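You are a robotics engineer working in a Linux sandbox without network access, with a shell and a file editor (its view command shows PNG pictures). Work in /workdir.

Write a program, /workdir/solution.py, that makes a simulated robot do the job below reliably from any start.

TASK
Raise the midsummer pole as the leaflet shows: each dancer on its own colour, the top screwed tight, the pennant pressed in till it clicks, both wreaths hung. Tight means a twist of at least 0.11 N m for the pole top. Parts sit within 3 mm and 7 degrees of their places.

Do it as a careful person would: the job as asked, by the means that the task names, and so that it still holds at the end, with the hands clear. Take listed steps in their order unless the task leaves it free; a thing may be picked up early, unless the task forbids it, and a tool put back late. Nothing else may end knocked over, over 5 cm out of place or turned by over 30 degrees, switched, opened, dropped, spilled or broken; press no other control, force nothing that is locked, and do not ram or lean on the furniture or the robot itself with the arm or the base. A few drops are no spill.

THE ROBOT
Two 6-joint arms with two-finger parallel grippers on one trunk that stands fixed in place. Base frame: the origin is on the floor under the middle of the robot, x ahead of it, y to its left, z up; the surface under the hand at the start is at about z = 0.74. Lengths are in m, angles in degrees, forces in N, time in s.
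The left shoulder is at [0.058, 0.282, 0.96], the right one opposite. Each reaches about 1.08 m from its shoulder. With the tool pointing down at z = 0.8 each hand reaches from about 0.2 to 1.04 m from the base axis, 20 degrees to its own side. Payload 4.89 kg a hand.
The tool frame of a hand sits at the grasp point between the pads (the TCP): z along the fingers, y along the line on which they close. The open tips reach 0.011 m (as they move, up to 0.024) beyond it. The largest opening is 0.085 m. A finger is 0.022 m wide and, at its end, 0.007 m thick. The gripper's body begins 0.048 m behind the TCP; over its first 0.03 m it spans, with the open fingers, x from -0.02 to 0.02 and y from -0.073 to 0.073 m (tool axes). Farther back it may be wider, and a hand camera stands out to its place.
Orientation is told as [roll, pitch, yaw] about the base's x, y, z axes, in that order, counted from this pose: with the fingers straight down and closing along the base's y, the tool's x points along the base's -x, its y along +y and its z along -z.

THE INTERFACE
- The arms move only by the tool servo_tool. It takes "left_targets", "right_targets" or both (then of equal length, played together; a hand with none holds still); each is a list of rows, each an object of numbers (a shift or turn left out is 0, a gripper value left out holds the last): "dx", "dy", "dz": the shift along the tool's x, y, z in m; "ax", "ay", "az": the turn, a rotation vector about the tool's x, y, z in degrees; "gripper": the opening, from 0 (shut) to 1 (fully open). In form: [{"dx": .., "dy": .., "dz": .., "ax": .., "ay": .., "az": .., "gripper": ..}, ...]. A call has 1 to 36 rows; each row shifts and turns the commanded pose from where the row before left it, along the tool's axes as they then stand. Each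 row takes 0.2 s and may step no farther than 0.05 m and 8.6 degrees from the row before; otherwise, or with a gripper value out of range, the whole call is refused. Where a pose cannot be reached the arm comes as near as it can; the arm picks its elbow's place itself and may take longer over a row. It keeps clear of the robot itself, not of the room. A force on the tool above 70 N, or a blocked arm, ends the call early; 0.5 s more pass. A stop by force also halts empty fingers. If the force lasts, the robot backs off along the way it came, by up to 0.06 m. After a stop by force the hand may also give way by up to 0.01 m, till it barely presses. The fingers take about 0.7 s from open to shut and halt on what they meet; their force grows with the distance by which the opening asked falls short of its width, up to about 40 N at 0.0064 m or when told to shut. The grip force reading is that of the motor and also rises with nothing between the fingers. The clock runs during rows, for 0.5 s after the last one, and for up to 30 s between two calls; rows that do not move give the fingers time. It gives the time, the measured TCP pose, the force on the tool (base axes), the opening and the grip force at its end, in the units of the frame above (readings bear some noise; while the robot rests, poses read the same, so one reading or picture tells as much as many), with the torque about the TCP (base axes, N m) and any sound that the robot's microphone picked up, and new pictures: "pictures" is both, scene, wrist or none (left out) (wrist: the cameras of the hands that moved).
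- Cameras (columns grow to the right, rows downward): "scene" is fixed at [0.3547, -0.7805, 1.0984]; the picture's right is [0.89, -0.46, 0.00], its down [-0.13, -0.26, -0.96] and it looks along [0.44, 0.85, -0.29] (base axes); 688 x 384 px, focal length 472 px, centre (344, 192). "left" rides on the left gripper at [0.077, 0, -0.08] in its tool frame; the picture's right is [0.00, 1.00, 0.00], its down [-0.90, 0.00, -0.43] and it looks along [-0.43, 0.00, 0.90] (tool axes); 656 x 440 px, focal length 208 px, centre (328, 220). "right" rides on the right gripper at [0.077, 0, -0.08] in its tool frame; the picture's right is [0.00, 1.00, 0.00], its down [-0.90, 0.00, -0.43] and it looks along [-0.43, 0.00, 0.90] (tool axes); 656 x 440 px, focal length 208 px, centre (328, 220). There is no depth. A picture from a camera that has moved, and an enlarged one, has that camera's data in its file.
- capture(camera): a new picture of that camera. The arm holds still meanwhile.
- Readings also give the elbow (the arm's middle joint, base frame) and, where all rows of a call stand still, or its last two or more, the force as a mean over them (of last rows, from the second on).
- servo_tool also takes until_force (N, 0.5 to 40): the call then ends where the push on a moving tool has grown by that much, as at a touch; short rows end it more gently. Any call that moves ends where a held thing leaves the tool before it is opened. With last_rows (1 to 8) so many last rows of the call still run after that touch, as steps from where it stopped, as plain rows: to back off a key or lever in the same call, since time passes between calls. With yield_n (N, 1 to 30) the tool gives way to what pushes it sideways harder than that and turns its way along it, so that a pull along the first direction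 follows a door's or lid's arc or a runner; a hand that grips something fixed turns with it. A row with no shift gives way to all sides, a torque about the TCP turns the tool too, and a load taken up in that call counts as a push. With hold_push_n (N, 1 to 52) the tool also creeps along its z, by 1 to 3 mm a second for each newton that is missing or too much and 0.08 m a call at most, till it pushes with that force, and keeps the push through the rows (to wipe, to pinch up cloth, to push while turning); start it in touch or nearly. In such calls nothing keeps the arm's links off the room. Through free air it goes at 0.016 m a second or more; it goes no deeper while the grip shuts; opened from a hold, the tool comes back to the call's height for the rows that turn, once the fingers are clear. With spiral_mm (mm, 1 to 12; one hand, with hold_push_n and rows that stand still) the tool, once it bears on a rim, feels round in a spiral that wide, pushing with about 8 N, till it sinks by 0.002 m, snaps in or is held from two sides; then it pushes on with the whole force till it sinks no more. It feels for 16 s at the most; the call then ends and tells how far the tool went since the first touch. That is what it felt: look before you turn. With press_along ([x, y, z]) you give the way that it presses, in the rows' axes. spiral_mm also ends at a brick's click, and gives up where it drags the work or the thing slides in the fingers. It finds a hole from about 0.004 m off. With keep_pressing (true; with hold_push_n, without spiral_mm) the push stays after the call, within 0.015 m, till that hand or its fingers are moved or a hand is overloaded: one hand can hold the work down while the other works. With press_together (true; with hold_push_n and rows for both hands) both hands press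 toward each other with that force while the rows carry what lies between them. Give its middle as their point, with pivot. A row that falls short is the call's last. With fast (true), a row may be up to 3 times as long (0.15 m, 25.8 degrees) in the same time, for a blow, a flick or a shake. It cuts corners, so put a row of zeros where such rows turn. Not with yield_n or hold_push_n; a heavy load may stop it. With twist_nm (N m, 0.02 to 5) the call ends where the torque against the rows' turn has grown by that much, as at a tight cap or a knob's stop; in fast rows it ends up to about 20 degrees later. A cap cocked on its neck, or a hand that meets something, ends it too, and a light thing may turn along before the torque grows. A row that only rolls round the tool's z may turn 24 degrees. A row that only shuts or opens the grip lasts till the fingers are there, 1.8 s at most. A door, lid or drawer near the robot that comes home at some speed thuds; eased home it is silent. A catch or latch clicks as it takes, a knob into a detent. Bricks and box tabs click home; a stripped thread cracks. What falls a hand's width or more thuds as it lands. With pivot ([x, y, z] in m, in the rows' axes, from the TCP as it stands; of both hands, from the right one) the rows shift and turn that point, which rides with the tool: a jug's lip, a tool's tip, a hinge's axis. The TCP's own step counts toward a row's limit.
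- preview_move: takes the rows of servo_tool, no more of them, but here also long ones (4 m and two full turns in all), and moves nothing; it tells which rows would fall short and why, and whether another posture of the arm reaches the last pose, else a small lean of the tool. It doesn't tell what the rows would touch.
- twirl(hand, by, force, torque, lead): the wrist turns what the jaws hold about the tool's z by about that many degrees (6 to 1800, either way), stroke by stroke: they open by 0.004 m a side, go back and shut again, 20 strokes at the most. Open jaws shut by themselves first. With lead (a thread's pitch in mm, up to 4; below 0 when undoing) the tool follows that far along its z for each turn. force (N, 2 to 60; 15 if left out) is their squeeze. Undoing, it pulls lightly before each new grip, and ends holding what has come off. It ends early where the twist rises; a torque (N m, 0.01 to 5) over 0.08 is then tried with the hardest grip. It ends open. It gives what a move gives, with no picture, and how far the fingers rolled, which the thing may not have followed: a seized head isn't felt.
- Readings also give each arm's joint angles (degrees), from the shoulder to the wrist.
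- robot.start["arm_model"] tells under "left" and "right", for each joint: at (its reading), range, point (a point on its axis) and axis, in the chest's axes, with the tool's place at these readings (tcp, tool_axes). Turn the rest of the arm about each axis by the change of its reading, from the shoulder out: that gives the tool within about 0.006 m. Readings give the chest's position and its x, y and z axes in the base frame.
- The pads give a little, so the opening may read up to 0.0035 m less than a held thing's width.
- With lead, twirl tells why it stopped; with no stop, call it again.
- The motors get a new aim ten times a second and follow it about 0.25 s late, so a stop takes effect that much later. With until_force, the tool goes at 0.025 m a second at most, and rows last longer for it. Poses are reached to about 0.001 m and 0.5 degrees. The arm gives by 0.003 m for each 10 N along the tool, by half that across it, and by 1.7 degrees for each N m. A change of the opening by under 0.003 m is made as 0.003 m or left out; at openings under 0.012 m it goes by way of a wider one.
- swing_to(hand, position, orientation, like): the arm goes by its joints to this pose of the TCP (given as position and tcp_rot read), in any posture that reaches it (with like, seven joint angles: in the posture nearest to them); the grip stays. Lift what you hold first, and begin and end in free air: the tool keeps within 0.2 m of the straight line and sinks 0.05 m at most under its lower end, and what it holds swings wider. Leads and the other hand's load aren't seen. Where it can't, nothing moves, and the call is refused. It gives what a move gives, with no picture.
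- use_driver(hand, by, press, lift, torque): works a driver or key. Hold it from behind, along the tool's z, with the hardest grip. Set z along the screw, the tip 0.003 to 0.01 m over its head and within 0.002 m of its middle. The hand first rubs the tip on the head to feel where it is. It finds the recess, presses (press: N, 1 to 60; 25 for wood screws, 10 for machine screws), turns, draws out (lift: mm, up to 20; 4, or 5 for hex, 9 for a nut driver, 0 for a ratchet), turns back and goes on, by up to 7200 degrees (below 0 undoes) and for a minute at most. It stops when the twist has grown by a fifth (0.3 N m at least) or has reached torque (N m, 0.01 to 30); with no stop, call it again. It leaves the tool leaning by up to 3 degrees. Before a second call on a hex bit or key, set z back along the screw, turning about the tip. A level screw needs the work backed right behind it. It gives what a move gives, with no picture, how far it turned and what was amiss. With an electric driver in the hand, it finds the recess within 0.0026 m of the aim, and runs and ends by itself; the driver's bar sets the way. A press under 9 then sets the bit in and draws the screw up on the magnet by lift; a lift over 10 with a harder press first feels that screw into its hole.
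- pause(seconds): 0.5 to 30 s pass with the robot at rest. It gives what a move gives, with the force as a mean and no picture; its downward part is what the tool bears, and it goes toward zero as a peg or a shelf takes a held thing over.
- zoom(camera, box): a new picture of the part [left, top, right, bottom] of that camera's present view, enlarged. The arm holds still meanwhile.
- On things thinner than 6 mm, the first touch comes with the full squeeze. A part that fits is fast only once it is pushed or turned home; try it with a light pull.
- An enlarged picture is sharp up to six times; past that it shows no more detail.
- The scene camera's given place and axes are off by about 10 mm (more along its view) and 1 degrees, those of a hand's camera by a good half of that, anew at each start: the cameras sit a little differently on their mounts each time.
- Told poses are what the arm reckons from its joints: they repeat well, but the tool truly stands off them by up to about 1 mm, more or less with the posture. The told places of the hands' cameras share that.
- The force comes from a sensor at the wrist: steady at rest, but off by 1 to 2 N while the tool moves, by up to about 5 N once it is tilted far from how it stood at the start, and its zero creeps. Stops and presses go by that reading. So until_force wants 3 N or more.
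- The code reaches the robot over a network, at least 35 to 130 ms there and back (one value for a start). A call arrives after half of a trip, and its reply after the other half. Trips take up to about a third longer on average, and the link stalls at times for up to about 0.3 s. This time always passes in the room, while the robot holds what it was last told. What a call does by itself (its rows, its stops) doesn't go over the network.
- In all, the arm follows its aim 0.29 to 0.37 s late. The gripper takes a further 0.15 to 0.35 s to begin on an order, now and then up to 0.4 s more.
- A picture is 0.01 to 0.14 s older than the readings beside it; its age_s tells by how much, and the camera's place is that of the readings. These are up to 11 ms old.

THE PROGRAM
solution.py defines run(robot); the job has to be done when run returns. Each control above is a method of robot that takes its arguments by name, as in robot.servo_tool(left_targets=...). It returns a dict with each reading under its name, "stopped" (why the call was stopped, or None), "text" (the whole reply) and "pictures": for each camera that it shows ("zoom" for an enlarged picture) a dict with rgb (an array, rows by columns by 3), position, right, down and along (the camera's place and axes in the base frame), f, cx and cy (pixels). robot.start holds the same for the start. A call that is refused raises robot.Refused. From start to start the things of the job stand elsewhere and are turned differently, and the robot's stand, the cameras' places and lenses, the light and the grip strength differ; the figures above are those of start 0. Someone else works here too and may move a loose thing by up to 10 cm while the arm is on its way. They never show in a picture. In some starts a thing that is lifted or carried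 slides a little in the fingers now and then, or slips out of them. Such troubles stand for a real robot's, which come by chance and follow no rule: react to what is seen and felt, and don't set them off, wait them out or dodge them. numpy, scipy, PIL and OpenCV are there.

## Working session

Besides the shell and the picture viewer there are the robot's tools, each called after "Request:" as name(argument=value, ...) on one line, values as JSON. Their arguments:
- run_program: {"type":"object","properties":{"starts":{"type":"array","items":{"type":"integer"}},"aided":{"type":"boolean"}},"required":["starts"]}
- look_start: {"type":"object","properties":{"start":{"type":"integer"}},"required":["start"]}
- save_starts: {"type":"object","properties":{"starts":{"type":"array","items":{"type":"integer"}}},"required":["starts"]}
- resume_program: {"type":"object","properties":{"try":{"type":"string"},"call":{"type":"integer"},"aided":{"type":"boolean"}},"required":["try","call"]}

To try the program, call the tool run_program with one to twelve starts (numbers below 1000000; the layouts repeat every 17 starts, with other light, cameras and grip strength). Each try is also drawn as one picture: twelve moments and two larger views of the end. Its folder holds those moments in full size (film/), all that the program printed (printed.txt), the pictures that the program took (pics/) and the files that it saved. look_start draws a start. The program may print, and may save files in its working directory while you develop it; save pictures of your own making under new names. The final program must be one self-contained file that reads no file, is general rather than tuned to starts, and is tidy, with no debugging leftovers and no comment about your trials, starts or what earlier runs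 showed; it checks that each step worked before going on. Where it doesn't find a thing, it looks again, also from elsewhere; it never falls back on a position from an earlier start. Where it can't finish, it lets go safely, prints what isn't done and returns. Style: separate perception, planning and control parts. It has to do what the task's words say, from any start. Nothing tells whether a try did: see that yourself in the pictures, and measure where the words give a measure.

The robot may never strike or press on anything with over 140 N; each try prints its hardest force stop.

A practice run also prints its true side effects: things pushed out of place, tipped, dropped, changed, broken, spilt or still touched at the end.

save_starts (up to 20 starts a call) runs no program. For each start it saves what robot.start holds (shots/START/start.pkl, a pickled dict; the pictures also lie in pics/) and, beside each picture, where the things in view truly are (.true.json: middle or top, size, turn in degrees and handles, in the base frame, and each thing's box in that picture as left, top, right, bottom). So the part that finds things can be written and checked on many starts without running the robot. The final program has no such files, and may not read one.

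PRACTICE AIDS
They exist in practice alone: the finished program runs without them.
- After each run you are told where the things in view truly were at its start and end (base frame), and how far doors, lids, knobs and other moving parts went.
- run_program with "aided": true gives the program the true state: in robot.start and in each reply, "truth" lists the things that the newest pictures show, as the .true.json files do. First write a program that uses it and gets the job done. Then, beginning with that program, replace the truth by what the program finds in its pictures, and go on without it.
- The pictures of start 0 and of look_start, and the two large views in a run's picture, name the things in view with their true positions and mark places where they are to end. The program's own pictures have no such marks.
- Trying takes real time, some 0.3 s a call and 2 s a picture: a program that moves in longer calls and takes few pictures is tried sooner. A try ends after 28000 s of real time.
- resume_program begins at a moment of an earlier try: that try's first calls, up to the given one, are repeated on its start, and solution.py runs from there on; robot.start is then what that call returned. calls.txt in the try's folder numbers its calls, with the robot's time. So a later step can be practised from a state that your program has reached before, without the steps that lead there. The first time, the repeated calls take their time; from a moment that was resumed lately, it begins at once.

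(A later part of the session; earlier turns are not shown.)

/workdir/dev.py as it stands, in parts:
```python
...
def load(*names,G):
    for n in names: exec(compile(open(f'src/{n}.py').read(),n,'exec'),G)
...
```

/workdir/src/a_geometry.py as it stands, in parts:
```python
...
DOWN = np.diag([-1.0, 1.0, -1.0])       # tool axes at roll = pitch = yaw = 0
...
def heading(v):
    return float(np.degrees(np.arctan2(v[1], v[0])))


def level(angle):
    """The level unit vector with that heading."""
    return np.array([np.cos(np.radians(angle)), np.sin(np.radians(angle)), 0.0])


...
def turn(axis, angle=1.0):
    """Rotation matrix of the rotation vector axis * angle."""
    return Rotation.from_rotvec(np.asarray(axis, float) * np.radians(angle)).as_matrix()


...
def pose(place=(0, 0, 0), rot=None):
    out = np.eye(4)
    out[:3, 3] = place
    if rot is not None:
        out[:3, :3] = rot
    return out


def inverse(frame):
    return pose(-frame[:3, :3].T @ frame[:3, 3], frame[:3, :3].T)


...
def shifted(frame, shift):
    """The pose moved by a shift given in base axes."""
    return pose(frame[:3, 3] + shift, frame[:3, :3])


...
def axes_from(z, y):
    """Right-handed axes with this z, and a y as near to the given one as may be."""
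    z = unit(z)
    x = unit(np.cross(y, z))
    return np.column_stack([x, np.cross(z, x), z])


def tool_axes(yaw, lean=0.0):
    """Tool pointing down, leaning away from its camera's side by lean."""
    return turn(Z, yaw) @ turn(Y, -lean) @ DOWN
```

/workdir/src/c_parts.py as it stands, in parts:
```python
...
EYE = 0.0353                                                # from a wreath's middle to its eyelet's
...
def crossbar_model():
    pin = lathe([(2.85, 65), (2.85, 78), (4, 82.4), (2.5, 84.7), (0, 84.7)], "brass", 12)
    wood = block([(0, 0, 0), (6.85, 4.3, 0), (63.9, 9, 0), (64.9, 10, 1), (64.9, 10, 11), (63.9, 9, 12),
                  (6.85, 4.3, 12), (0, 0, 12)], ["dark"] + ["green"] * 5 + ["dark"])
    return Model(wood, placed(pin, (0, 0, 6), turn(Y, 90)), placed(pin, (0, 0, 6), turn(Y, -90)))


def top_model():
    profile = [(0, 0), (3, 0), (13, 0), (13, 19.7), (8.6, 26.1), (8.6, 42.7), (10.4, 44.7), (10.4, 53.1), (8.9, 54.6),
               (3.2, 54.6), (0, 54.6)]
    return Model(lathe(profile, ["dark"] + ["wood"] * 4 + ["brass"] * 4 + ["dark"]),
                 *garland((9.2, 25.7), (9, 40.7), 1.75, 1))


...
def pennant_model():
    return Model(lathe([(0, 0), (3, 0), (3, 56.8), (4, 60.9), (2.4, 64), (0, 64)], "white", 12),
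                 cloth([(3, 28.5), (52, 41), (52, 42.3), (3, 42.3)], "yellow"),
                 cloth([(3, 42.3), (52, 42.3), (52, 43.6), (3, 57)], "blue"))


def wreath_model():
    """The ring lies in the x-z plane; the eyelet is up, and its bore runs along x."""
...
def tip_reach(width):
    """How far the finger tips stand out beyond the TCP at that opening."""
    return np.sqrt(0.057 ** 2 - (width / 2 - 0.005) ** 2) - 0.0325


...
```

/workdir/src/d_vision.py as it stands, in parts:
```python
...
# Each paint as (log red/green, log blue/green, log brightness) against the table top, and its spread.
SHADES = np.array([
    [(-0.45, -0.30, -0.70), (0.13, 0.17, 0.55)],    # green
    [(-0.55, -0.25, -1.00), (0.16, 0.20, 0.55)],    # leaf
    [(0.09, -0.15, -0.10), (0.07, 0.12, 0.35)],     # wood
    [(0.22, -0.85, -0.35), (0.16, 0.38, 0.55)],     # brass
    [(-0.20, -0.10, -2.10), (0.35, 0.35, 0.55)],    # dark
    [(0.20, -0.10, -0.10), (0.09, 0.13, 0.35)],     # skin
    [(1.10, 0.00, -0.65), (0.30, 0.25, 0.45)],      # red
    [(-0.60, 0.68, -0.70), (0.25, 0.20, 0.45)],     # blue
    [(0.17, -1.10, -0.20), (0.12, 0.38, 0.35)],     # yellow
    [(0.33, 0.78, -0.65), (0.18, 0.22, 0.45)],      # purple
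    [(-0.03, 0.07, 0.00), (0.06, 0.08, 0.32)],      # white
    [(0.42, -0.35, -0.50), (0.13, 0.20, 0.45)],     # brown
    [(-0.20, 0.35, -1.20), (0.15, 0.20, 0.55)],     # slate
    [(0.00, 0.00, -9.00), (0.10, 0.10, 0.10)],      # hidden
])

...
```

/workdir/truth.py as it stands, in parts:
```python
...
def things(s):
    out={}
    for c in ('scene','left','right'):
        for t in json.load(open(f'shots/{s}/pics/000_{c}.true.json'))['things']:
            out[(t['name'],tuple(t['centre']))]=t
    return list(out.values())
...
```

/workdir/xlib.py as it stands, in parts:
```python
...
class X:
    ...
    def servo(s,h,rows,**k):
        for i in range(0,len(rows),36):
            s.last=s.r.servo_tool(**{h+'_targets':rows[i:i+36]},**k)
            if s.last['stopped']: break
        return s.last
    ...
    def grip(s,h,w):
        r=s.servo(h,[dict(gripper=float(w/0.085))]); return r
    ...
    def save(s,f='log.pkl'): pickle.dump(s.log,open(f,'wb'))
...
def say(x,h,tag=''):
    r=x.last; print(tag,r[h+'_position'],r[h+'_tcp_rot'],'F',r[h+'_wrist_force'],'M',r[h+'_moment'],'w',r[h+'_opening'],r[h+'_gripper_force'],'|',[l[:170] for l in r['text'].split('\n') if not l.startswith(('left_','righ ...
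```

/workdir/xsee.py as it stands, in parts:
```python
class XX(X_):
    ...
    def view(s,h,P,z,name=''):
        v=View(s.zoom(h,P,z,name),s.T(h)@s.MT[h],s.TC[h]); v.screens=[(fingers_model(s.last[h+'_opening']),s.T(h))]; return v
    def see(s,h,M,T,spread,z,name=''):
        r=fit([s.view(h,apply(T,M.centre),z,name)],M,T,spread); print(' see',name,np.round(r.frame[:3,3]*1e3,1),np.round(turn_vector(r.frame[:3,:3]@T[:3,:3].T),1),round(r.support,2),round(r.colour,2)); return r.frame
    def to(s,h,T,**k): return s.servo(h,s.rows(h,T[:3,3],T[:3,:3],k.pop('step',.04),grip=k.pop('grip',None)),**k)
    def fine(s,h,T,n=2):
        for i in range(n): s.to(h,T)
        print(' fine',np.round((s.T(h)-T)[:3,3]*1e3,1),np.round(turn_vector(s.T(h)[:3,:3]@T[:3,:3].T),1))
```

```bash
cd /workdir && cat kin.py dev.py ds.py t5.py t6.py truth.py
```

```text
import numpy as np
from scipy.spatial.transform import Rotation as Rot
DOWN=np.diag([-1.,1.,-1.])
UP=np.array([0,0,1.])
def ik(h,p,R):
    s=1 if h=='left' else -1
    B=np.array([0.06,0.42*s,0.96]); t=R[:,2]; d=p-0.242*t-B
    rho=np.hypot(*d[:2]); psi=np.arctan2(d[1],d[0])-np.arcsin(-s*0.134/rho)
    f=np.array([np.cos(psi),np.sin(psi),0]); n=np.array([-f[1],f[0],0])
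    al=np.arcsin(t@n); t0=(t-np.sin(al)*n)/np.cos(al); w=np.cross(t0,n)
    th=np.arctan2(-w[2],w@f); u=d@f-0.1*(w@f); v=d[2]-0.1*w[2]
    a,b=0.425,0.392; c=(u*u+v*v-a*a-b*b)/(2*a*b)
    if abs(c)>1: return None
    q4=np.arccos(c); q2=np.arctan2(u,v)-np.arctan2(b*np.sin(q4),a+b*c)
    y0=np.cos(al)*n-np.sin(al)*t0; y=R[:,1]
    be=np.arctan2(np.cross(y0,y)@t,y0@y)
    return np.degrees([-s*psi,q2,q4,q2+q4-th,np.pi/2+s*al,-s*be])
import pickle,numpy as np,cv2
from PIL import Image
from mont import mont
np.set_printoptions(precision=2,suppress=True,linewidth=160)
def load(*names,G):
    for n in names: exec(compile(open(f'src/{n}.py').read(),n,'exec'),G)
def told(q):
    from scipy.spatial.transform import Rotation
    T=np.eye(4); T[:3,:3]=Rotation.from_matrix(np.array([q['right'],q['down'],q['along']]).T).as_matrix(); T[:3,3]=q['position']; return T
def overlay(G,view,things,scale=1,crop=None,reach=None):
    img=np.clip(view.rgb*np.array([190,178,155]),0,255).astype(np.uint8)
    img=cv2.resize(img,None,fx=scale,fy=scale,interpolation=cv2.INTER_CUBIC)
    allp=[]
    for m,T in things:
        pts,px,n,a,b=G['outline'](view,m,T,1500); allp.append(px)
        for u in px*scale: 
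            if 0<=u[1]<img.shape[0] and 0<=u[0]<img.shape[1]: img[int(u[1]),int(u[0])]=(255,0,255)
        if reach:
            _,e,_,me=G['match'](view,m,T,reach)
            for u in (e*scale)[me>0]: cv2.circle(img,(int(u[0]),int(u[1])),1,(0,255,255),-1)
    if crop:
        c=np.vstack(allp); 
        if len(c):
            c=(c.min(0)+c.max(0))/2*scale
            x0=int(np.clip(c[0]-crop[0]/2,0,max(0,img.shape[1]-crop[0]))); y0=int(np.clip(c[1]-crop[1]/2,0,max(0,img.shape[0]-crop[1]))); img=img[y0:y0+crop[1],x0:x0+crop[0]]
    return img
def shapefit(G,build,P,free,groups,reaches=(.004,.002,.001,.0006,.0005),prior=None,verbose=True):
    """groups: list of [views, frame, spread]; P dict of params"""
    P=dict(P); P0=dict(P)
    for reach in reaches:
        M=build(**P); D=[(build(**{**P,k:P[k]+0.01}).points-M.points)/0.01 for k in free]
        A=M.points[M.edges[:,0]];B=M.points[M.edges[:,1]]
        n=len(free)+6*len(groups); H=np.zeros((n,n)); g=np.zeros(n); allm=[]
        for gi,(views,T,spread) in enumerate(groups):
            piv=G['apply'](T,M.centre)
            for v in views:
                pts,e,nn,me=G['match'](v,M,T,reach)
                if not len(pts): continue
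                d=B-A; t=np.clip(((pts[:,None]-A)*d).sum(-1)/np.maximum((d*d).sum(-1),1e-16),0,1)
                k=np.linalg.norm(A+t[...,None]*d-pts[:,None],axis=-1).argmin(1); t=t[np.arange(len(k)),k][:,None]
                w=G['apply'](T,pts); px,dep=v.project(w)
                pull=np.c_[nn,-(nn*(px-v.middle)).sum(1)/v.f]@v.camera[:3,:3].T
                J=np.zeros((len(pts),n))
                for i,Dk in enumerate(D): J[:,i]=(((Dk[M.edges[k,0]]*(1-t)+Dk[M.edges[k,1]]*t)@T[:3,:3].T)*pull).sum(1)
                o=len(free)+6*gi; J[:,o:o+3]=pull; J[:,o+3:o+6]=np.cross(w-piv,pull)
                r=((e-px)*nn).sum(1)*dep/v.f; s=np.maximum(.5*reach,.5*dep/v.f)
                W=me/(1+(r/s)**2)**2/(2*s)**2; H+=J.T@(J*W[:,None]); g+=J.T@(W*r); allm.append(r[me>0])
            o=len(free)+6*gi
            H[o:o+6,o:o+6]+=np.diag(np.maximum(np.array(spread)*np.repeat([1,np.pi/180],3),1e-7)**-2.)
        H[:len(free),:len(free)]+=np.eye(len(free))/(prior or 2)**2
        x=np.linalg.solve(H,g)
        for i,k in enumerate(free): P[k]+=x[i]
        for gi,gr in enumerate(groups):
            c=x[len(free)+6*gi:][:6]; gr[1]=G['shifted'](G['turned'](gr[1],G['turn'](np.degrees(c[3:])),G['apply'](gr[1],M.centre)),c[:3])
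    sd=np.sqrt(np.diag(np.linalg.inv(H)))
    if verbose: print(' '.join(f'{k}={P[k]:.2f}(±{sd[i]:.2f})' for i,k in enumerate(free)),'| med abs res mm',round(np.median(np.abs(np.concatenate(allm)))*1e3,3))
    return P
# survey dataset with mounts calibrated from the truth
import glob,os,json
from dev import *
from truth import things
load('a_geometry','b_mesh','c_parts','d_vision',G=globals())
NOM=pose([.0765,0,-.08],Rotation.from_matrix(np.array([[0,1,0],[-.9032,0,-.4292],[-.4292,0,.9032]]).T).as_matrix())
def log(s): return pickle.load(open(glob.glob(f'runs/01[23]_start{s}/log.pkl')[0],'rb'))
def mounts(s):
    f=f'tmp/mount{s}.pkl'
    return pickle.load(open(f,'rb')) if os.path.exists(f) else {'left':NOM,'right':NOM}
def views(s,kind='zoom'):
    L=log(s); M=mounts(s); out=[]
    for e in sorted(L,key=lambda e:e['pose'][0][1]):
        if e['name'].startswith(kind):
            zs=[q['pic']['rgb'] for q in L if q['h']==e['h'] and q['name']=='zoom'+e['name'][-1]]
            tc=np.median(zs[0][100:380,130:530].reshape(-1,3),axis=0)
            v=View(e['pic'],pose(*e['pose'])@M[e['h']],tc); v.h=e['h']; v.tool=pose(*e['pose']); v.screens=[(fingers_model(.085),v.tool)]; out.append(v)
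    return out
from ds import *
import time,sys
def rest(model,rot,lift=0):
    p=model.points@rot.T; c=rot@model.centre
    return pose([-c[0],-c[1],.74+lift-p[:,2].min()],rot)
I=np.eye(3)
K={}
m=leaflet_model(); K['leaflet']=(m,[rest(m,I)],'green','leaflet')
m=rack_model(); K['rack']=(m,[rest(m,I)],'brown','rack')
m=stand_model(); K['stand']=(m,[rest(m,I)],'brown','stand')
m=feeder_model(); K['feeder']=(m,[rest(m,I)],'slate','label feeder')
m=foot_model(); K['foot']=(m,[rest(m,I)],'purple','maypole foot')
for c in COLOURS:
    m=dancer_model(c); K[c]=(m,[rest(m,I)],c if c!='white' else 'skin','peg dancer')
m=crossbar_model(); K['bar']=(m,[rest(m,I)],'brass','crossbar')
m=wreath_model(); K['wreath']=(m,[rest(m,turn(X,86))],'yellow','flower wreath')
m=top_model(); K['top']=(m,[rest(m,turn(Y,94)@turn(Z,a)) for a in (0,60,120)],'brass','pole top')
m=pole_model(); K['pole']=(m,[rest(m,I,.0065)],'brass','garlanded pole')
m=pennant_model(); K['pen']=(m,[rest(m,I,.005)],'blue','pennant')
for k in ('pole','pen','top','white'): K[k]=K.pop(k)
allowed=lambda P:(P[:,0]>.6)&(P[:,0]<1.1)&(P[:,1]>-.55)&(P[:,1]<.7)
if __name__=='__main__':
  for s in map(int,sys.argv[1:]):
    vs=views(s); T=things(s); obs={'left':[],'right':[]}
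    for k,(m,rs,key,name) in K.items():
        if k in('pole','pen','top'): continue
        for v in vs:
            t0=time.time(); fr=search([v],m,rs,key,allowed,count=2); t1=time.time()
            for f in fr:
                r=fit([v],m,f,[.01,.01,.0003,.3,.3,20])
                c=apply(r.frame,m.centre); tt=min((t for t in T if t['name']==name),key=lambda t:norm(t['centre']-c))
                if r.score>.4 and norm(tt['centre']-c)<.025 and v.within(v.project(c)[0],30):
                    obs[v.h].append((v,v.project(c)[0],np.array(tt['centre']))); break
    M={}
    for h,o in obs.items():
        def res(x):
            Mt=NOM@pose(x[:3]*MM,turn(x[3:])); out=[x[:3]/8*.5,x[3:]/.7*.5]
            for v,px,c in o:
                v.camera=v.tool@Mt; out.append(v.project(c)[0]-px)
            return np.concatenate(out)
        x=least_squares(res,np.zeros(6),loss='soft_l1',f_scale=.7); M[h]=NOM@pose(x.x[:3]*MM,turn(x.x[3:])); print(s,h,len(o),x.x,'rms px',np.sqrt(np.mean(x.fun[6:]**2)).round(2),flush=True)
    pickle.dump(M,open(f'tmp/mount{s}.pkl','wb'))
from t5 import *
FX=('leaflet','rack','stand','feeder')
for s in map(int,sys.argv[1:]):
    vs=views(s); ws=views(s,'wide'); T=things(s); th=[]; print(s,end=': '); res={}; t00=time.time()
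    off=[t for t in T if t['name']=='garlanded pole'][0]['centre'][1]+.29
    T=[t for t in T if t['name']!='label feeder']+[dict(name='rack',centre=[.81,-.25+off,.752]),dict(name='stand',centre=[.81,.37+off,.8]),dict(name='label feeder',centre=[.8,.62+off,.777])]
    for k,(m,rs,key,name) in K.items():
        al=(lambda P:(P[:,0]>.6)&(P[:,0]<1.3)&(P[:,1]>-.55)&(P[:,1]<.85)) if k in FX else allowed
        t0=time.time(); fr=search(ws if k=='leaflet' else vs,m,rs,key,al,.007 if k in FX else .003); t1=time.time(); good=[];bad=[0]
        if k=='leaflet':
            sc,f=fr[0]; print('leaflet %.2f'%sc,np.round(f[:2,3],3),int(heading(f[:3,0])),end=' '); good=[(sc,f,0)]
        else:
          for sc,f in fr:
            c=apply(f,m.centre); d=min(norm(t['centre']-c) for t in T if t['name']==name)
            if d>.02: bad.append(sc)
            elif all(norm(c-apply(g[1],m.centre))>.03 for g in good): good.append((sc,f,d))
          good=good[:2 if k=='wreath' else 1]
          if not good or len(good)<1+(k=='wreath') or good[-1][0]<max(bad)+(.03 if k in FX else .15) or good[-1][0]<.6 or max(g[2] for g in good)>(.012 if k in FX else .005): print(k,' '.join('%.2f(%d)'%(g[0],g[2]*1e3) for g in good),'/%.2f'%max(bad),end=' | ')
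        for g in good:
            th.append((m,g[1])); res.setdefault(k,[]).append(g[1])
            for v in vs+ws: v.screens.append((m,g[1]))
    print('t%.0f'%(time.time()-t00),flush=True); pickle.dump(res,open(f'tmp/found{s}.pkl','wb'))
import json,glob,pickle
def things(s):
    out={}
    for c in ('scene','left','right'):
        for t in json.load(open(f'shots/{s}/pics/000_{c}.true.json'))['things']:
            out[(t['name'],tuple(t['centre']))]=t
    return list(out.values())
if __name__=='__main__':
    for s in range(17):
        d=pickle.load(open(f'shots/{s}/start.pkl','rb'))
        print('==',s,d['left_position'],d['right_position'],d['chest position'],d['pictures']['scene']['position'],d['pictures']['scene']['f'],d['pictures']['left']['f'])
        for t in sorted(things(s),key=lambda t:t['name']):
            print('  ',t['name'],t['centre'],t['size'],t['yaw'],t['tilt'],t['foot_top_z'], {k:v for k,v in t.items() if k not in ('name','centre','size','yaw','tilt','foot_top_z','box')} or '')
```

```bash
cd /workdir && cat xlib.py xsee.py xb.sh x2.py; sed -n 1,200p x1.py
```

```text
import numpy as np, pickle, json
from scipy.spatial.transform import Rotation as Rot
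DOWN=np.diag([-1.,1.,-1.])
def rpy(r,p,y): return Rot.from_euler('xyz',[r,p,y],degrees=True).as_matrix()@DOWN
def unit(v): v=np.asarray(v,float); return v/np.linalg.norm(v)
class X:
    def __init__(s,robot):
        s.r=robot; s.last=robot.start; s.log=[]
    def pose(s,h):
        return np.array(s.last[h+'_position']), rpy(*s.last[h+'_tcp_rot'])
    def rows(s,h,p,R,step=0.04,turn=8,grip=None):
        p0,R0=s.pose(h); p=np.asarray(p,float)
        if R is None: R=R0
        rv=Rot.from_matrix(R0.T@R).as_rotvec()
        n=int(max(1,np.ceil(np.linalg.norm(p-p0)/step),np.ceil(np.degrees(np.linalg.norm(rv))/turn)))
        out=[]
        for i in range(n):
            Ri=R0@Rot.from_rotvec(rv*i/n).as_matrix()
            d=Ri.T@(p-p0)/n; a=np.degrees(rv)/n
            row=dict(dx=d[0],dy=d[1],dz=d[2],ax=a[0],ay=a[1],az=a[2])
            row={k:float(v) for k,v in row.items()}
            if grip is not None: row['gripper']=float(grip)
            out.append(row)
        return out
    def servo(s,h,rows,**k):
        for i in range(0,len(rows),36):
            s.last=s.r.servo_tool(**{h+'_targets':rows[i:i+36]},**k)
            if s.last['stopped']: break
        return s.last
    def go(s,h,p,R=None,step=0.04,grip=None,**k):
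        r=s.servo(h,s.rows(h,p,R,step,grip=grip),**k)
        q,Q=s.pose(h)
        print('go',h,np.round(p,4),'err mm',np.round((q-p)*1e3,1),'deg',None if R is None else np.round(np.degrees(Rot.from_matrix(Q@R.T).as_rotvec()),1),'F',r[h+'_wrist_force'],'t',r['time'])
        return r
    def grip(s,h,w):
        r=s.servo(h,[dict(gripper=float(w/0.085))]); return r
    def keep(s,name,pic,h):
        s.log.append(dict(name=name,pic=pic,h=h,pose=s.pose(h) if h!='scene' else None,state={k:v for k,v in s.last.items() if k not in('pictures','text')}))
        return pic
    def cap(s,h,name=''):
        r=s.r.capture(camera=h); s.lastpic=r['pictures'][h]; s.truth=r.get('truth')
        return s.keep(name,r['pictures'][h],h)
    def cam(s,h):
        p,R=s.pose(h)
        M=np.array([[0,1,0],[-.9035,0,-.4285],[-.4285,0,.9035]]).T
        return p+R@[0.076,0,-0.08],R@M
    def zoom(s,h,P,z=6,name=''):
        if h=='scene':
            q=s.r.start['pictures']['scene'] if 'scene' in s.r.start['pictures'] else s.r.capture(camera='scene')['pictures']['scene']
            c,C=q['position'],np.array([q['right'],q['down'],q['along']]).T; f=q['f']; W,H=688,384
        else:
            c,C=s.cam(h); f=207.5; W,H=656,440
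        v=C.T@(np.asarray(P)-c); u=f*v[:2]/v[2]+[W/2,H/2]
        w,hh=W/z/2,H/z/2
        u=np.clip(u,[w,hh],[W-w,H-hh])
        r=s.r.zoom(camera=h,box=[float(u[0]-w),float(u[1]-hh),float(u[0]+w),float(u[1]+hh)])
        return s.keep(name,r['pictures']['zoom'],h)
    def save(s,f='log.pkl'): pickle.dump(s.log,open(f,'wb'))
def tip(w): return (np.sqrt(57**2-(w*500-5)**2)-32.5)*1e-3
def lev(a): return np.array([np.cos(np.radians(a)),np.sin(np.radians(a)),0])
UP=np.array([0,0,1.])
def fine(x,h,p,R,n=2):
    for i in range(n):
        x.servo(h,x.rows(h,p,R))
    q,Q=x.pose(h); print(' fine',np.round((q-p)*1e3,1),np.round(np.degrees(Rot.from_matrix(Q@R.T).as_rotvec()),1))
def say(x,h,tag=''):
    r=x.last; print(tag,r[h+'_position'],r[h+'_tcp_rot'],'F',r[h+'_wrist_force'],'M',r[h+'_moment'],'w',r[h+'_opening'],r[h+'_gripper_force'],'|',[l[:170] for l in r['text'].split('\n') if not l.startswith(('left_','right_','time','chest','left joints','right joints'))])
class XX(X_):
    NOM=pose([.0765,0,-.08],Rotation.from_matrix(np.array([[0,1,0],[-.9032,0,-.4292],[-.4292,0,.9032]]).T).as_matrix())
    MT={'right':NOM@pose(np.array([.46,-1.35,5.06])*MM,turn([.42,.16,.11])),'left':NOM@pose(np.array([-2.26,6.2,4.94])*MM,turn([-.5,.39,.13]))}
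    TC={'right':[160,146,122],'left':[199,171,141]}
    def T(s,h): return pose(*s.pose(h))
    def view(s,h,P,z,name=''):
        v=View(s.zoom(h,P,z,name),s.T(h)@s.MT[h],s.TC[h]); v.screens=[(fingers_model(s.last[h+'_opening']),s.T(h))]; return v
    def see(s,h,M,T,spread,z,name=''):
        r=fit([s.view(h,apply(T,M.centre),z,name)],M,T,spread); print(' see',name,np.round(r.frame[:3,3]*1e3,1),np.round(turn_vector(r.frame[:3,:3]@T[:3,:3].T),1),round(r.support,2),round(r.colour,2)); return r.frame
    def to(s,h,T,**k): return s.servo(h,s.rows(h,T[:3,3],T[:3,:3],k.pop('step',.04),grip=k.pop('grip',None)),**k)
    def fine(s,h,T,n=2):
        for i in range(n): s.to(h,T)
        print(' fine',np.round((s.T(h)-T)[:3,3]*1e3,1),np.round(turn_vector(s.T(h)[:3,:3]@T[:3,:3].T),1))
#!/bin/bash
(sed 's/^class X:/class X_:/' xlib.py; cat src/a_geometry.py src/b_mesh.py src/c_parts.py src/d_vision.py xsee.py $1) > solution.py
def run(robot):
    x=XX(robot)
    for st in (0,1):
        tg={}
        for h,y in (('right',(-.33,-.07)[st]),('left',(.19,.47)[st])):
            tg[h]=x.rows(h,[.70,y,1.10],tool_axes(0,16),grip=1)
        n=max(map(len,tg.values()))
        x.last=robot.servo_tool(**{h+'_targets':r+[{}]*(n-len(r)) for h,r in tg.items()},pictures='wrist')
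        for h in tg:
            x.keep(f'wide{st}',x.last['pictures'][h],h)
            x.keep(f'zoom{st}',robot.zoom(camera=h,box=[138,15,518,270])['pictures']['zoom'],h)
    x.save()
def run(robot):
    x=XX(robot); h='right'; tot=152
    def s(t):
        r=x.last; print(t,tot,'z%.4f'%r[h+'_position'][2],'F',r[h+'_wrist_force'],'Mz',r[h+'_moment'][2],r.get('right_mean moment',''),[l[:60] for l in r['text'].split('\n') if not l.startswith(('left_','right_','time','chest','left joints','right joints'))] or '')
    R=tool_axes(-24,70); P=np.array([.7878,.0429,.86]); G=pose(P-R[:,2]*.012,R)
    x.to('left',pose([.6,.2,.92],R),grip=.6); x.to('left',shifted(G,-R[:,2]*.06)); x.fine('left',G); x.grip('left',0); say(x,'left','hold')
    def back():
        z=x.T(h)[2,3]; x.servo(h,[dict(gripper=.034/.085)])
        q=x.last['right_joint angles'][6]; n=int((q+160)/23); x.servo(h,[dict(az=-23.)]*n)
        x.to(h,pose([.7878,.0429,z],rpy(0,0,x.last[h+'_tcp_rot'][2]))); x.grip(h,0)
    done=False
    for k in range(6):
        back()
        for i in range(2):
            y=x.last[h+'_tcp_rot'][2]
            x.servo(h,[dict(az=10.)]*15,hold_push_n=2,twist_nm=.06); tot+=round(wrap(y-x.last[h+'_tcp_rot'][2])); s('turn')
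            if x.last['stopped']: done=True; break
        if done: break
    for i in range(16):
        if x.last['right_joint angles'][6]>160: back()
        y=x.last[h+'_tcp_rot'][2]
        x.servo(h,[dict(az=2. if i<10 else 6.)]*3+[{}]*2); tot+=round(wrap(y-x.last[h+'_tcp_rot'][2])); s('fine')
    say(x,'left')
```

```bash
cd /workdir && python3 -c "
from truth import things
for t in things(0): print(t['name'],t['centre'],t['size'],t['yaw'],t['tilt'],{k:v for k,v in t.items() if k not in ('name','centre','size','yaw','tilt','box')})
import pickle,numpy as np
np.set_printoptions(precision=4,suppress=True)
F=pickle.load(open('tmp/found0.pkl','rb'))
for k in ('pen','wreath','bar','top'):
  for f in F[k]: print(k,f[:3,3],f[:3,0],f[:3,2])
"; tail -5 runs/011_start0/calls.txt; sed -n 95,99p runs/011_start0/calls.txt | cut -c1-250; ls runs/011_start0 runs/011_start0/film
```

```text
maypole foot [0.788, 0.043, 0.756] [0.15, 0.15, 0.032] 178.0 0 {'foot_top_z': [0.74, 0.772]}
peg dancer [0.921, 0.183, 0.766] [0.024, 0.024, 0.052] -146.0 0 {'foot_top_z': [0.74, 0.792]}
peg dancer [0.676, -0.112, 0.766] [0.024, 0.024, 0.052] -149.0 0 {'foot_top_z': [0.74, 0.792]}
peg dancer [0.662, -0.025, 0.766] [0.024, 0.024, 0.052] -141.0 0 {'foot_top_z': [0.74, 0.792]}
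peg dancer [0.651, 0.175, 0.766] [0.024, 0.024, 0.052] -129.0 0 {'foot_top_z': [0.74, 0.792]}
peg dancer [0.813, 0.467, 0.766] [0.024, 0.024, 0.052] 96.0 0 {'foot_top_z': [0.74, 0.792]}
garlanded pole [0.81, -0.29, 0.842] [0.021, 0.021, 0.191] -90.0 0 {'foot_top_z': [0.747, 0.938]}
crossbar [0.714, -0.315, 0.746] [0.17, 0.02, 0.012] 142.0 0 {'foot_top_z': [0.74, 0.752]}
flower wreath [0.731, 0.396, 0.747] [0.06, 0.018, 0.074] 165.0 86 {'foot_top_z': [0.736, 0.759]}
flower wreath [0.826, 0.226, 0.747] [0.06, 0.018, 0.074] 134.0 86 {'foot_top_z': [0.736, 0.759]}
pole top [0.804, -0.08, 0.752] [0.026, 0.026, 0.055] -138.0 94 {'foot_top_z': [0.738, 0.767]}
pennant [0.835, -0.206, 0.777] [0.055, 0.006, 0.063] 10.0 2 {'foot_top_z': [0.744, 0.809]}
address label [0.785, 0.62, 0.815] [0.076, 0.114, 0.0] -90.0 0 {'foot_top_z': [0.814, 0.816]}
leaflet [1.02, -0.125, 0.873] [0.42, 0.193, 0.265] -82.0 0 {'foot_top_z': [0.74, 1.005]}
label feeder [0.811, 0.62, 0.777] [0.12, 0.118, 0.075] -90.0 0 {'foot_top_z': [0.74, 0.815]}
pen [ 0.8103 -0.2095  0.745 ] [0.9839 0.1786 0.    ] [0. 0. 1.]
wreath [0.7286 0.3869 0.7477] [-0.9781  0.2079  0.    ] [0.2074 0.9758 0.0698]
wreath [0.8186 0.2199 0.7477] [-0.7193  0.6947  0.    ] [0.693  0.7176 0.0698]
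bar [ 0.713  -0.3135  0.74  ] [-0.809   0.5878  0.    ] [0. 0. 1.]
top [ 0.8247 -0.0616  0.7543] [ 0.0504  0.0483 -0.9976] [-0.7202 -0.6903 -0.0698]
102 191.0 s servo_tool
103 192.7 s servo_tool
104 194.5 s servo_tool
105 196.2 s servo_tool
106 198.0 s servo_tool
95 178.8 s servo_tool
96 180.5 s servo_tool
97 182.3 s servo_tool
98 184.0 s servo_tool
99 185.8 s servo_tool
runs/011_start0:
calls.txt
film
film.png
printed.txt
solution.py

runs/011_start0/film:
00_87s.png
01_93s.png
02_104s.png
03_113s.png
04_120s.png
05_128s.png
06_144s.png
07_155s.png
08_164s.png
09_174s.png
10_194s.png
11_198s.png
```

View /workdir/runs/002_start0/pics/005_zoom.png

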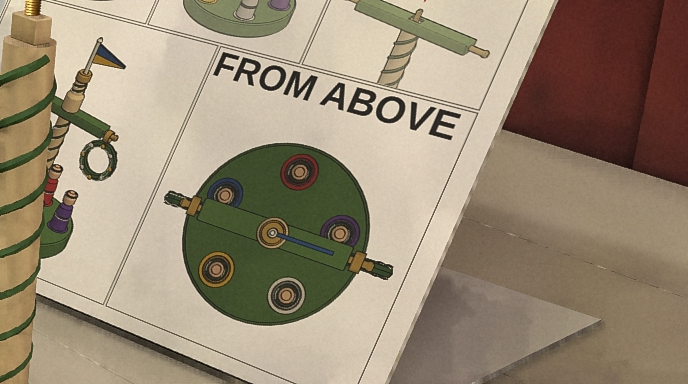

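```bash
cd /workdir && python3 -c "
from PIL import Image
im=Image.open('runs/002_start0/pics/005_zoom.png').convert('RGB')
im=im.rotate(17.5,center=(273,233),resample=Image.BICUBIC)
im.crop((143,193,413,273)).resize((1620,480),Image.BICUBIC).save('tmp/m.png')
"; ls runs/002_start0/pics
```

```text
000_left.json
000_left.png
000_right.json
000_right.png
000_scene.json
000_scene.png
001_zoom.json
001_zoom.png
002_zoom.json
002_zoom.png
003_zoom.json
003_zoom.png
004_zoom.json
004_zoom.png
005_zoom.json
005_zoom.png
006_zoom.json
006_zoom.png
007_zoom.json
007_zoom.png
008_zoom.json
008_zoom.png
009_zoom.json
009_zoom.png
```

View /workdir/tmp/m.png

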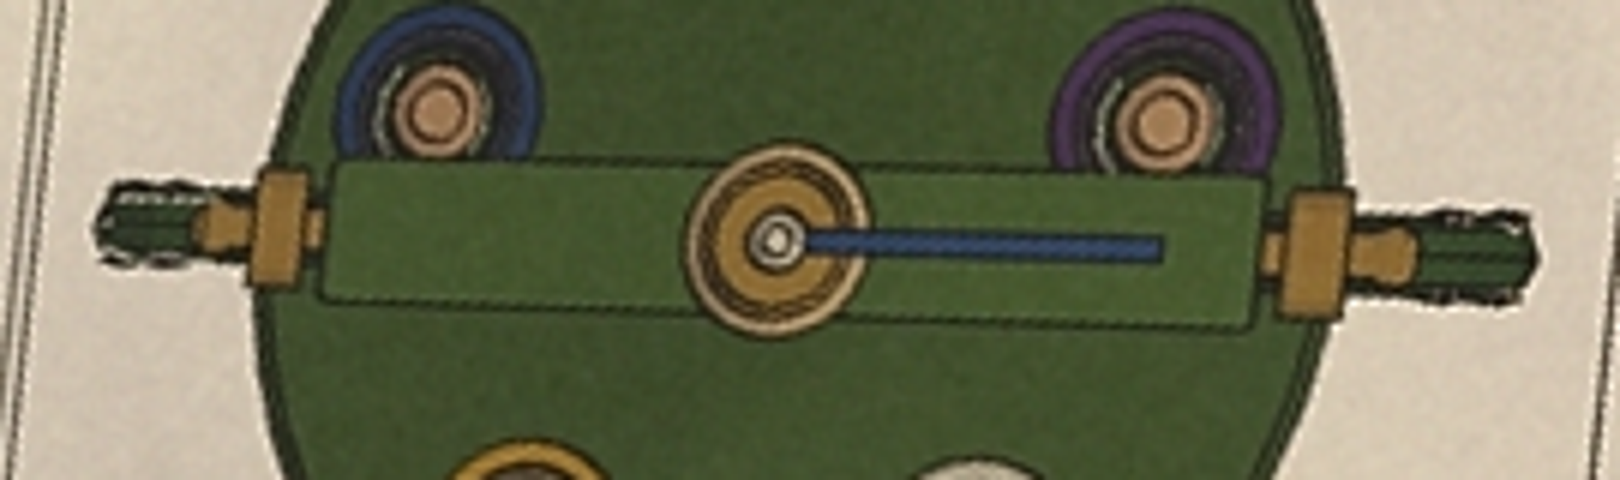

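```bash
cd /workdir && python3 - <<'E'
import re
s=open('src/d_vision.py').read()
a=s.index('SHADES = np.array(['); b=s.index('])',a)+2
s=s[:a]+'''SHADES = np.array([
    [(-0.34, -0.33, -0.62), (0.14, 0.17, 0.55)],    # green
    [(-0.40, -0.29, -0.88), (0.19, 0.20, 0.55)],    # leaf
    [(0.08, -0.15, -0.12), (0.07, 0.12, 0.35)],     # wood
    [(0.18, -0.66, -0.50), (0.16, 0.38, 0.55)],     # brass
    [(-0.20, -0.20, -1.80), (0.35, 0.35, 0.65)],    # dark
    [(0.15, -0.09, -0.08), (0.09, 0.13, 0.35)],     # skin
    [(1.00, -0.03, -0.78), (0.32, 0.25, 0.45)],     # red
    [(-0.44, 0.58, -0.72), (0.27, 0.22, 0.45)],     # blue
    [(0.16, -1.00, -0.32), (0.12, 0.38, 0.38)],     # yellow
    [(0.29, 0.70, -0.68), (0.18, 0.24, 0.45)],      # purple
    [(-0.02, 0.06, 0.03), (0.06, 0.08, 0.34)],      # white
    [(0.32, -0.30, -0.65), (0.14, 0.20, 0.45)],     # brown
    [(-0.10, 0.17, -1.26), (0.16, 0.22, 0.55)],     # slate
    [(0.00, 0.00, -9.00), (0.10, 0.10, 0.10)],      # hidden
])'''+s[b:]
open('src/d_vision.py','w').write(s)
E
sed -i 's/r\.colour/r.score/' xsee.py
cat > x1.py <<'E'
def run(robot):
    x=XX(robot); h='right'
    x.servo(h,[dict(gripper=.034/.085)]); x.to(h,shifted(x.T(h),Z*.06))
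    x.servo('left',[dict(gripper=.5)]); x.to('left',shifted(x.T('left'),-x.T('left')[:3,2]*.07)); x.to('left',pose([.65,.3,.95],tool_axes(0,20)))
    yaw=x.last['right_joint angles'][6]; n=int(abs(yaw)/23)
    if n: x.servo(h,[dict(az=-23.*np.sign(yaw))]*n)
    P=pose([.8103,-.2095,.745],turn(Z,10)); PM=pennant_model(); TM=top_model()
    G=pose([0,0,.023+.0244],DOWN)
    x.to(h,shifted(P@G,Z*.24),grip=.3); x.to(h,shifted(P@G,Z*.05))
    P=x.see(h,PM,P,[.002,.002,.001,2,2,3],3,'pen')
    x.fine(h,P@G); x.grip(h,0); say(x,h,'pen grip')
    H=inverse(x.T(h))@P
    x.to(h,shifted(x.T(h),Z*.04),step=.015); say(x,h,'lift')
    x.to(h,shifted(x.T(h),Z*.215))
    TT=pose([.7878,.0429,.924]); D=pose([.7878,.0429,.924+.0546+.008],turn(Z,10))
    x.to(h,shifted(D@inverse(H),Z*.015)); 
    H=inverse(x.T(h))@x.see(h,PM,x.T(h)@H,[.002,.002,.002,3,3,5],3,'pen held')
    TT=x.see(h,TM,TT,[.002,.002,.001,1,1,30],2.5,'top')
    D[:2,3]=TT[:2,3]
    x.fine(h,D@inverse(H)); x.view(h,D[:3,3],3,'hover')
    x.servo(h,[dict(dz=.002)]*16,until_force=4); say(x,h,'in %.1f'%(((x.T(h)@H)[2,3]-.924-.0546)*1e3))
    for i in range(5):
        x.servo(h,[dict(dz=.0015),{},{}]); say(x,h,'push %.1f'%(((x.T(h)@H)[2,3]-.924-.0546)*1e3))
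    x.view(h,D[:3,3],2,'pushed')
    x.servo(h,[dict(gripper=.02/.085)]); x.to(h,shifted(x.T(h),Z*.055))
    Q=x.see(h,PM,shifted(D,-Z*.024),[.002,.002,.006,2,2,5],2.5,'pen in')
    x.grip(h,0); say(x,h,'shut')
    x.servo(h,[dict(dz=.002)]*20,until_force=4); say(x,h,'touch tip %.4f'%(x.T(h)[2,3]-.0244))
    for i in range(6):
        x.servo(h,[dict(dz=.0015),{},{}]); say(x,h,'press tip %.4f'%(x.T(h)[2,3]-.0244))
    x.to(h,shifted(x.T(h),Z*.04),grip=.5); x.to(h,pose([.6,-.3,1.1],DOWN))
    h='left'; WM=wreath_model()
    for W,lam,end in ((pose([.8186,.2199,.7477],axes_from([.693,.7176,.0698],[0,0,1.])),0,1),(pose([.7286,.3869,.7477],axes_from([.2074,.9758,.0698],[0,0,1.])),20,-1)):
        R=tool_axes(heading(W[:3,2]),-lam); tip=tip_reach(.056)
        def gp(W):
            R=tool_axes(heading(W[:3,2]),-lam); d=(W[2,3]-.7415-.011*np.sin(np.radians(lam)))/np.cos(np.radians(lam))
            return pose(W[:3,3]+R[:,2]*(d-tip),R)
        x.to(h,shifted(gp(W),Z*.15),grip=.07/.085); x.to(h,shifted(gp(W),Z*.05))
        W=x.see(h,WM,W,[.003,.003,.0005,1,1,5],2,'wreath')
        x.fine(h,gp(W)); x.grip(h,0); say(x,h,'wreath grip')
        H=inverse(x.T(h))@W
        x.to(h,shifted(x.T(h),Z*.1)); H2=inverse(x.T(h))@x.see(h,WM,x.T(h)@H,[.002,.002,.002,5,5,5],1.6,'held')
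        side=level(178)*-end
        D=pose(np.array([.7878,.0429,.918-.0007-EYE])+side*.0723,axes_from(Z,-level(178+90)*np.sign((H2[:3,:3].T@Z)[1]*-1)))
        T=D@inverse(H2)
        if T[1,2]>0: D=D@pose(rot=turn(Z,180)); T=D@inverse(H2)
        pre=shifted(T,side*.024)
        x.to(h,shifted(pre,-T[:3,2]*.1+Z*.03)); x.to(h,pre)
        H2=inverse(x.T(h))@x.see(h,WM,x.T(h)@H2,[.002,.002,.002,5,5,5],1.6,'held2')
        x.see(h,crossbar_model(),pose([.7878,.0429,.912],turn(Z,178)),[.002,.002,.002,1,1,2],1.5,'bar')
        T=D@inverse(H2); x.fine(h,shifted(T,side*.022))
        x.to(h,T,step=.004,until_force=3); say(x,h,'threaded'); x.fine(h,T,1); x.view(h,D[:3,3]+Z*.015,1.6,'thr')
        x.servo(h,[dict(gripper=.064/.085)]); x.to(h,shifted(x.T(h),-T[:3,2]*.05),step=.02)
        x.see(h,WM,shifted(D,-Z*.003),[.002,.002,.002,5,5,5],2,'hung')
        x.to(h,shifted(x.T(h),-T[:3,2]*.05+Z*.03)); x.to(h,pose([.72,.33,.95],tool_axes(0,20)))
    x.save()
E
./xb.sh x1.py; python3 -c "import solution"
```

```text
(no output)
```

Request:
resume_program(try="011_start0", call=97)

```text
start 0: the program ran to its end; ended at 292 s after 83 calls; force stops 2, the hardest at 70 N; side effects: maypole pole on the floor; maypole bar on the floor; maypole top on the floor; maypole flag on the floor; picture: runs/014_start0/film.png
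truly, at the start (base frame, m): maypole foot middle [0.788, 0.043, 0.756], turned 178.0 degrees; peg dancer middle [0.921, 0.183, 0.766], turned -146.0 degrees; peg dancer middle [0.676, -0.112, 0.766], turned -149.0 degrees; peg dancer middle [0.662, -0.025, 0.766], turned -141.0 degrees; peg dancer middle [0.651, 0.175, 0.766], turned -129.0 degrees; peg dancer middle [0.813, 0.467, 0.766], turned 96.0 degrees; garlanded pole middle [0.81, -0.29, 0.842], turned -90.0 degrees; crossbar middle [0.714, -0.315, 0.746], turned 142.0 degrees; flower wreath middle [0.731, 0.396, 0.747], turned 165.0 degrees; flower wreath middle [0.826, 0.226, 0.747], turned 134.0 degrees; pole top middle [0.804, -0.08, 0.752], turned -138.0 degrees; pennant middle [0.835, -0.206, 0.777], turned 10.0 degrees; address label middle [0.785, 0.62, 0.815], turned -90.0 degrees; leaflet middle [1.02, -0.125, 0.873], turned -82.0 degrees; label feeder middle [0.811, 0.62, 0.777], turned -90.0 degrees
truly, at the end (base frame, m): maypole foot middle [0.788, 0.043, 0.756], turned 177.0 degrees; peg dancer middle [0.921, 0.183, 0.766], turned -146.0 degrees; peg dancer middle [0.676, -0.112, 0.766], turned -149.0 degrees; peg dancer middle [0.662, -0.025, 0.766], turned -141.0 degrees; peg dancer middle [0.651, 0.175, 0.766], turned -129.0 degrees; peg dancer middle [0.813, 0.467, 0.766], turned 96.0 degrees; garlanded pole middle [0.853, 0.013, 0.016], turned 37.0 degrees; crossbar middle [0.807, 0.074, 0.021], turned -144.0 degrees; flower wreath middle [0.731, 0.396, 0.747], turned 165.0 degrees; flower wreath middle [0.867, 0.043, 0.763], turned -80.0 degrees; pennant middle [0.774, 0.153, 0.014], turned 39.0 degrees; address label middle [0.785, 0.62, 0.815], turned -90.0 degrees; label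 feeder middle [0.811, 0.62, 0.777], turned -90.0 degrees
truly, parts that move: green mailer right inner wall turns from 90 (shut) to 0 (open) degrees: 0 at the start, 0 to 0 on the way, 0 at the end; green mailer right wall top turns from 90 (shut) to 0 (open) degrees: 0 at the start, 0 to 0 on the way, 0 at the end
 the commanded pose now lies on the row's line, as far along as the tool got"]
press tip 1.0195 [0.7865, 0.0423, 1.0439] [-0.2, -0.7, 9.1] F [0.0, 0.1, 4.8] M [0.02, 0.01, -0.01] w 0.006 38.2 | []
press tip 1.0195 [0.7868, 0.0417, 1.0439] [-0.1, -0.7, 9.1] F [-0.4, 0.2, 6.3] M [0.05, 0.02, -0.01] w 0.006 38.2 | []
press tip 1.0193 [0.7863, 0.0414, 1.0437] [-0.1, -0.9, 9.1] F [0.0, 0.4, 9.1] M [0.03, 0.02, -0.01] w 0.006 37.3 | []
press tip 1.0192 [0.7866, 0.0414, 1.0436] [-0.1, -0.9, 9.1] F [-0.1, 0.3, 11.5] M [0.02, 0.07, -0.01] w 0.006 38.3 | []
press tip 1.0192 [0.7862, 0.0419, 1.0436] [-0.2, -1.0, 9.1] F [0.1, -0.1, 13.0] M [0.02, 0.06, 0.0] w 0.006 38.0 | []
press tip 1.0182 [0.7862, 0.0416, 1.0426] [-0.1, -1.0, 9.1] F [0.1, 0.4, 15.7] M [0.02, 0.01, 0.0] w 0.006 38.5 | ['heard: snap']
 see wreath [820.3 220.7 747. ] [-0.7  0.3 -2.1] 0.96 0.92
 fine [-0.5 -0.3  0.1] [-0.  -0.1  0. ]
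wreath grip [0.8202, 0.2208, 0.7608] [0.0, 0.0, 44.0] F [-0.2, -0.2, 0.6] M [0.02, -0.02, 0.02] w 0.0559 39.6 | []
 see held [821.3 221.4 845.8] [ 0.3 -0.8  0. ] 0.92 0.97
 see held2 [884.1  41.7 881.1] [-0.1 -0.  -4.6] 0.87 0.73
 see bar [788.   43.2 911.6] [ 0.1  0.3 -3.3] 0.83 0.78
 fine [ 3.6  1.3 15.2] [ 0.3 -1.3 -2.9]
threaded [0.8852, 0.0533, 0.8981] [16.9, -85.3, -106.4] F [-2.6, 3.9, -6.2] M [-0.87, -0.18, 0.28] w 0.0557 38.1 | ['the left forearm leant on something, up to 67 N', 'hardest press of base, trunk or arm so far: 61 N', 'stops so far: 1', 'stopped in row 3 (left hand): the arm was blocked (forearm on something outside); the commanded pose is now the measured one']
 fine [21.9  0.9 42.8] [ 0.5 -2.9 -2.1]
 see hung [860.4  40.3 878.5] [ 0.3 -1.  -0.2] 0.06 0.08
 see wreath [728.5 388.7 746.9] [-0.   0.1 -3.4] 0.92 0.94
 fine [-1.5 -0.2 23. ] [-0.  -1.3  1.7]
wreath grip [0.7284, 0.3944, 0.7868] [-0.9, 19.6, 75.9] F [0.1, 0.3, -1.1] M [-0.11, 0.01, -0.02] w 0.0 29.0 | ['hardest press of base, trunk or arm so far: 68 N', 'stops so far: 4, the hardest at 70 N']
 see held [728.7 387.6 847.2] [-0.3 -0.  -1.7] 0.05 0.28
 see held2 [691.3  46.1 882.6] [-0.  0. -0.] 0.06 0.17
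 see bar [787.8  42.9 912.1] [-0.  -0.   0.1] 0.0 0.0
 fine [ 0.1  0.9 -0.5] [ 0.3 -0.1  0.2]
threaded [0.7183, 0.0836, 0.8917] [-8.3, -66.6, -85.2] F [-2.1, 2.7, -4.4] M [-0.72, -0.17, 0.19] w 0.0 28.8 | ['hardest press of base, trunk or arm so far: 68 N', 'stops so far: 4, the hardest at 70 N']
 fine [-0.4  0.7 -0.3] [-0.1  0.   0.2]
 see hung [715.2  45.3 878.1] [-0.   0.3 -0.1] 0.07 0.02
```

```bash
cd /workdir && cut -c1-260 runs/014_start0/printed.txt | head -30
```

```text
 see pen [ 810.4 -209.4  745.5] [ 0.2  0.7 -0.7] 0.52 0.23
 fine [-0.3  0.1 -0.5] [ 0.  -0.1 -0.2]
pen grip [0.8108, -0.2098, 0.7924] [0.2, 0.6, 9.1] F [0.0, -0.9, 0.4] M [0.04, 0.0, 0.0] w 0.006 37.9 | []
lift [0.8117, -0.2103, 0.8328] [0.3, 0.6, 9.1] F [-0.4, -0.3, -0.1] M [0.04, -0.05, -0.02] w 0.006 37.9 | []
 see pen held [785.8  36.3 999.9] [0.2 0.3 0.8] 0.82 0.19
 see top [787.4  42.5 924.1] [  0.    0.  -12.3] 0.73 0.78
 fine [0.4 0.6 0.3] [ 0.1 -0.2  0.1]
in -9.8 [0.7875, 0.0426, 1.0159] [-0.1, -0.5, 9.1] F [-0.4, 0.2, 1.0] M [0.0, -0.04, 0.01] w 0.006 38.0 | ["stopped in row 12 (right hand): the force on the tool changed by as much as was asked; the commanded pose now lies on the row's line, as far along as th
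push -9.9 [0.7873, 0.0426, 1.0158] [-0.1, -0.6, 9.1] F [-0.4, 0.1, 4.6] M [0.0, -0.04, -0.01] w 0.006 37.6 | []
push -9.9 [0.7876, 0.0425, 1.0158] [-0.1, -0.6, 9.1] F [-0.3, 0.0, 6.0] M [0.04, 0.02, 0.0] w 0.006 37.7 | []
push -9.9 [0.7875, 0.0427, 1.0158] [-0.3, -0.5, 9.1] F [0.1, 0.1, 6.8] M [0.13, -0.05, -0.01] w 0.006 37.9 | []
push -10.0 [0.7874, 0.0427, 1.0157] [-0.3, -0.6, 9.1] F [-0.2, 0.1, 10.7] M [0.07, -0.01, -0.01] w 0.006 38.6 | []
push -10.1 [0.7872, 0.0427, 1.0156] [-0.3, -0.6, 9.1] F [-0.4, 0.0, 12.4] M [0.07, -0.04, -0.01] w 0.006 37.7 | []
 see pen in [787.   42.3 963.9] [ 0.2  0.2 -0.5] 0.6 0.17
shut [0.7872, 0.0423, 1.0438] [-0.3, -0.6, 9.1] F [0.0, -0.2, -0.1] M [0.02, 0.0, -0.02] w 0.006 38.0 | []
touch tip 1.0198 [0.7866, 0.0422, 1.0442] [-0.2, -0.7, 9.1] F [-0.1, -0.1, 0.3] M [0.02, -0.01, -0.01] w 0.006 38.4 | ["stopped in row 4 (right hand): the force on the tool changed by as much as was asked; the commanded pose now lies on the row's line, as far 
press tip 1.0195 [0.7865, 0.0423, 1.0439] [-0.2, -0.7, 9.1] F [0.0, 0.1, 4.8] M [0.02, 0.01, -0.01] w 0.006 38.2 | []
press tip 1.0195 [0.7868, 0.0417, 1.0439] [-0.1, -0.7, 9.1] F [-0.4, 0.2, 6.3] M [0.05, 0.02, -0.01] w 0.006 38.2 | []
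press tip 1.0193 [0.7863, 0.0414, 1.0437] [-0.1, -0.9, 9.1] F [0.0, 0.4, 9.1] M [0.03, 0.02, -0.01] w 0.006 37.3 | []
press tip 1.0192 [0.7866, 0.0414, 1.0436] [-0.1, -0.9, 9.1] F [-0.1, 0.3, 11.5] M [0.02, 0.07, -0.01] w 0.006 38.3 | []
press tip 1.0192 [0.7862, 0.0419, 1.0436] [-0.2, -1.0, 9.1] F [0.1, -0.1, 13.0] M [0.02, 0.06, 0.0] w 0.006 38.0 | []
press tip 1.0182 [0.7862, 0.0416, 1.0426] [-0.1, -1.0, 9.1] F [0.1, 0.4, 15.7] M [0.02, 0.01, 0.0] w 0.006 38.5 | ['heard: snap']
 see wreath [820.3 220.7 747. ] [-0.7  0.3 -2.1] 0.96 0.92
 fine [-0.5 -0.3  0.1] [-0.  -0.1  0. ]
wreath grip [0.8202, 0.2208, 0.7608] [0.0, 0.0, 44.0] F [-0.2, -0.2, 0.6] M [0.02, -0.02, 0.02] w 0.0559 39.6 | []
 see held [821.3 221.4 845.8] [ 0.3 -0.8  0. ] 0.92 0.97
 see held2 [884.1  41.7 881.1] [-0.1 -0.  -4.6] 0.87 0.73
 see bar [788.   43.2 911.6] [ 0.1  0.3 -3.3] 0.83 0.78
 fine [ 3.6  1.3 15.2] [ 0.3 -1.3 -2.9]
threaded [0.8852, 0.0533, 0.8981] [16.9, -85.3, -106.4] F [-2.6, 3.9, -6.2] M [-0.87, -0.18, 0.28] w 0.0557 38.1 | ['the left forearm leant on something, up to 67 N', 'hardest press of base, trunk or arm so far: 61 N', 'stops so far: 1', 'stopped in row 3 (lef
```

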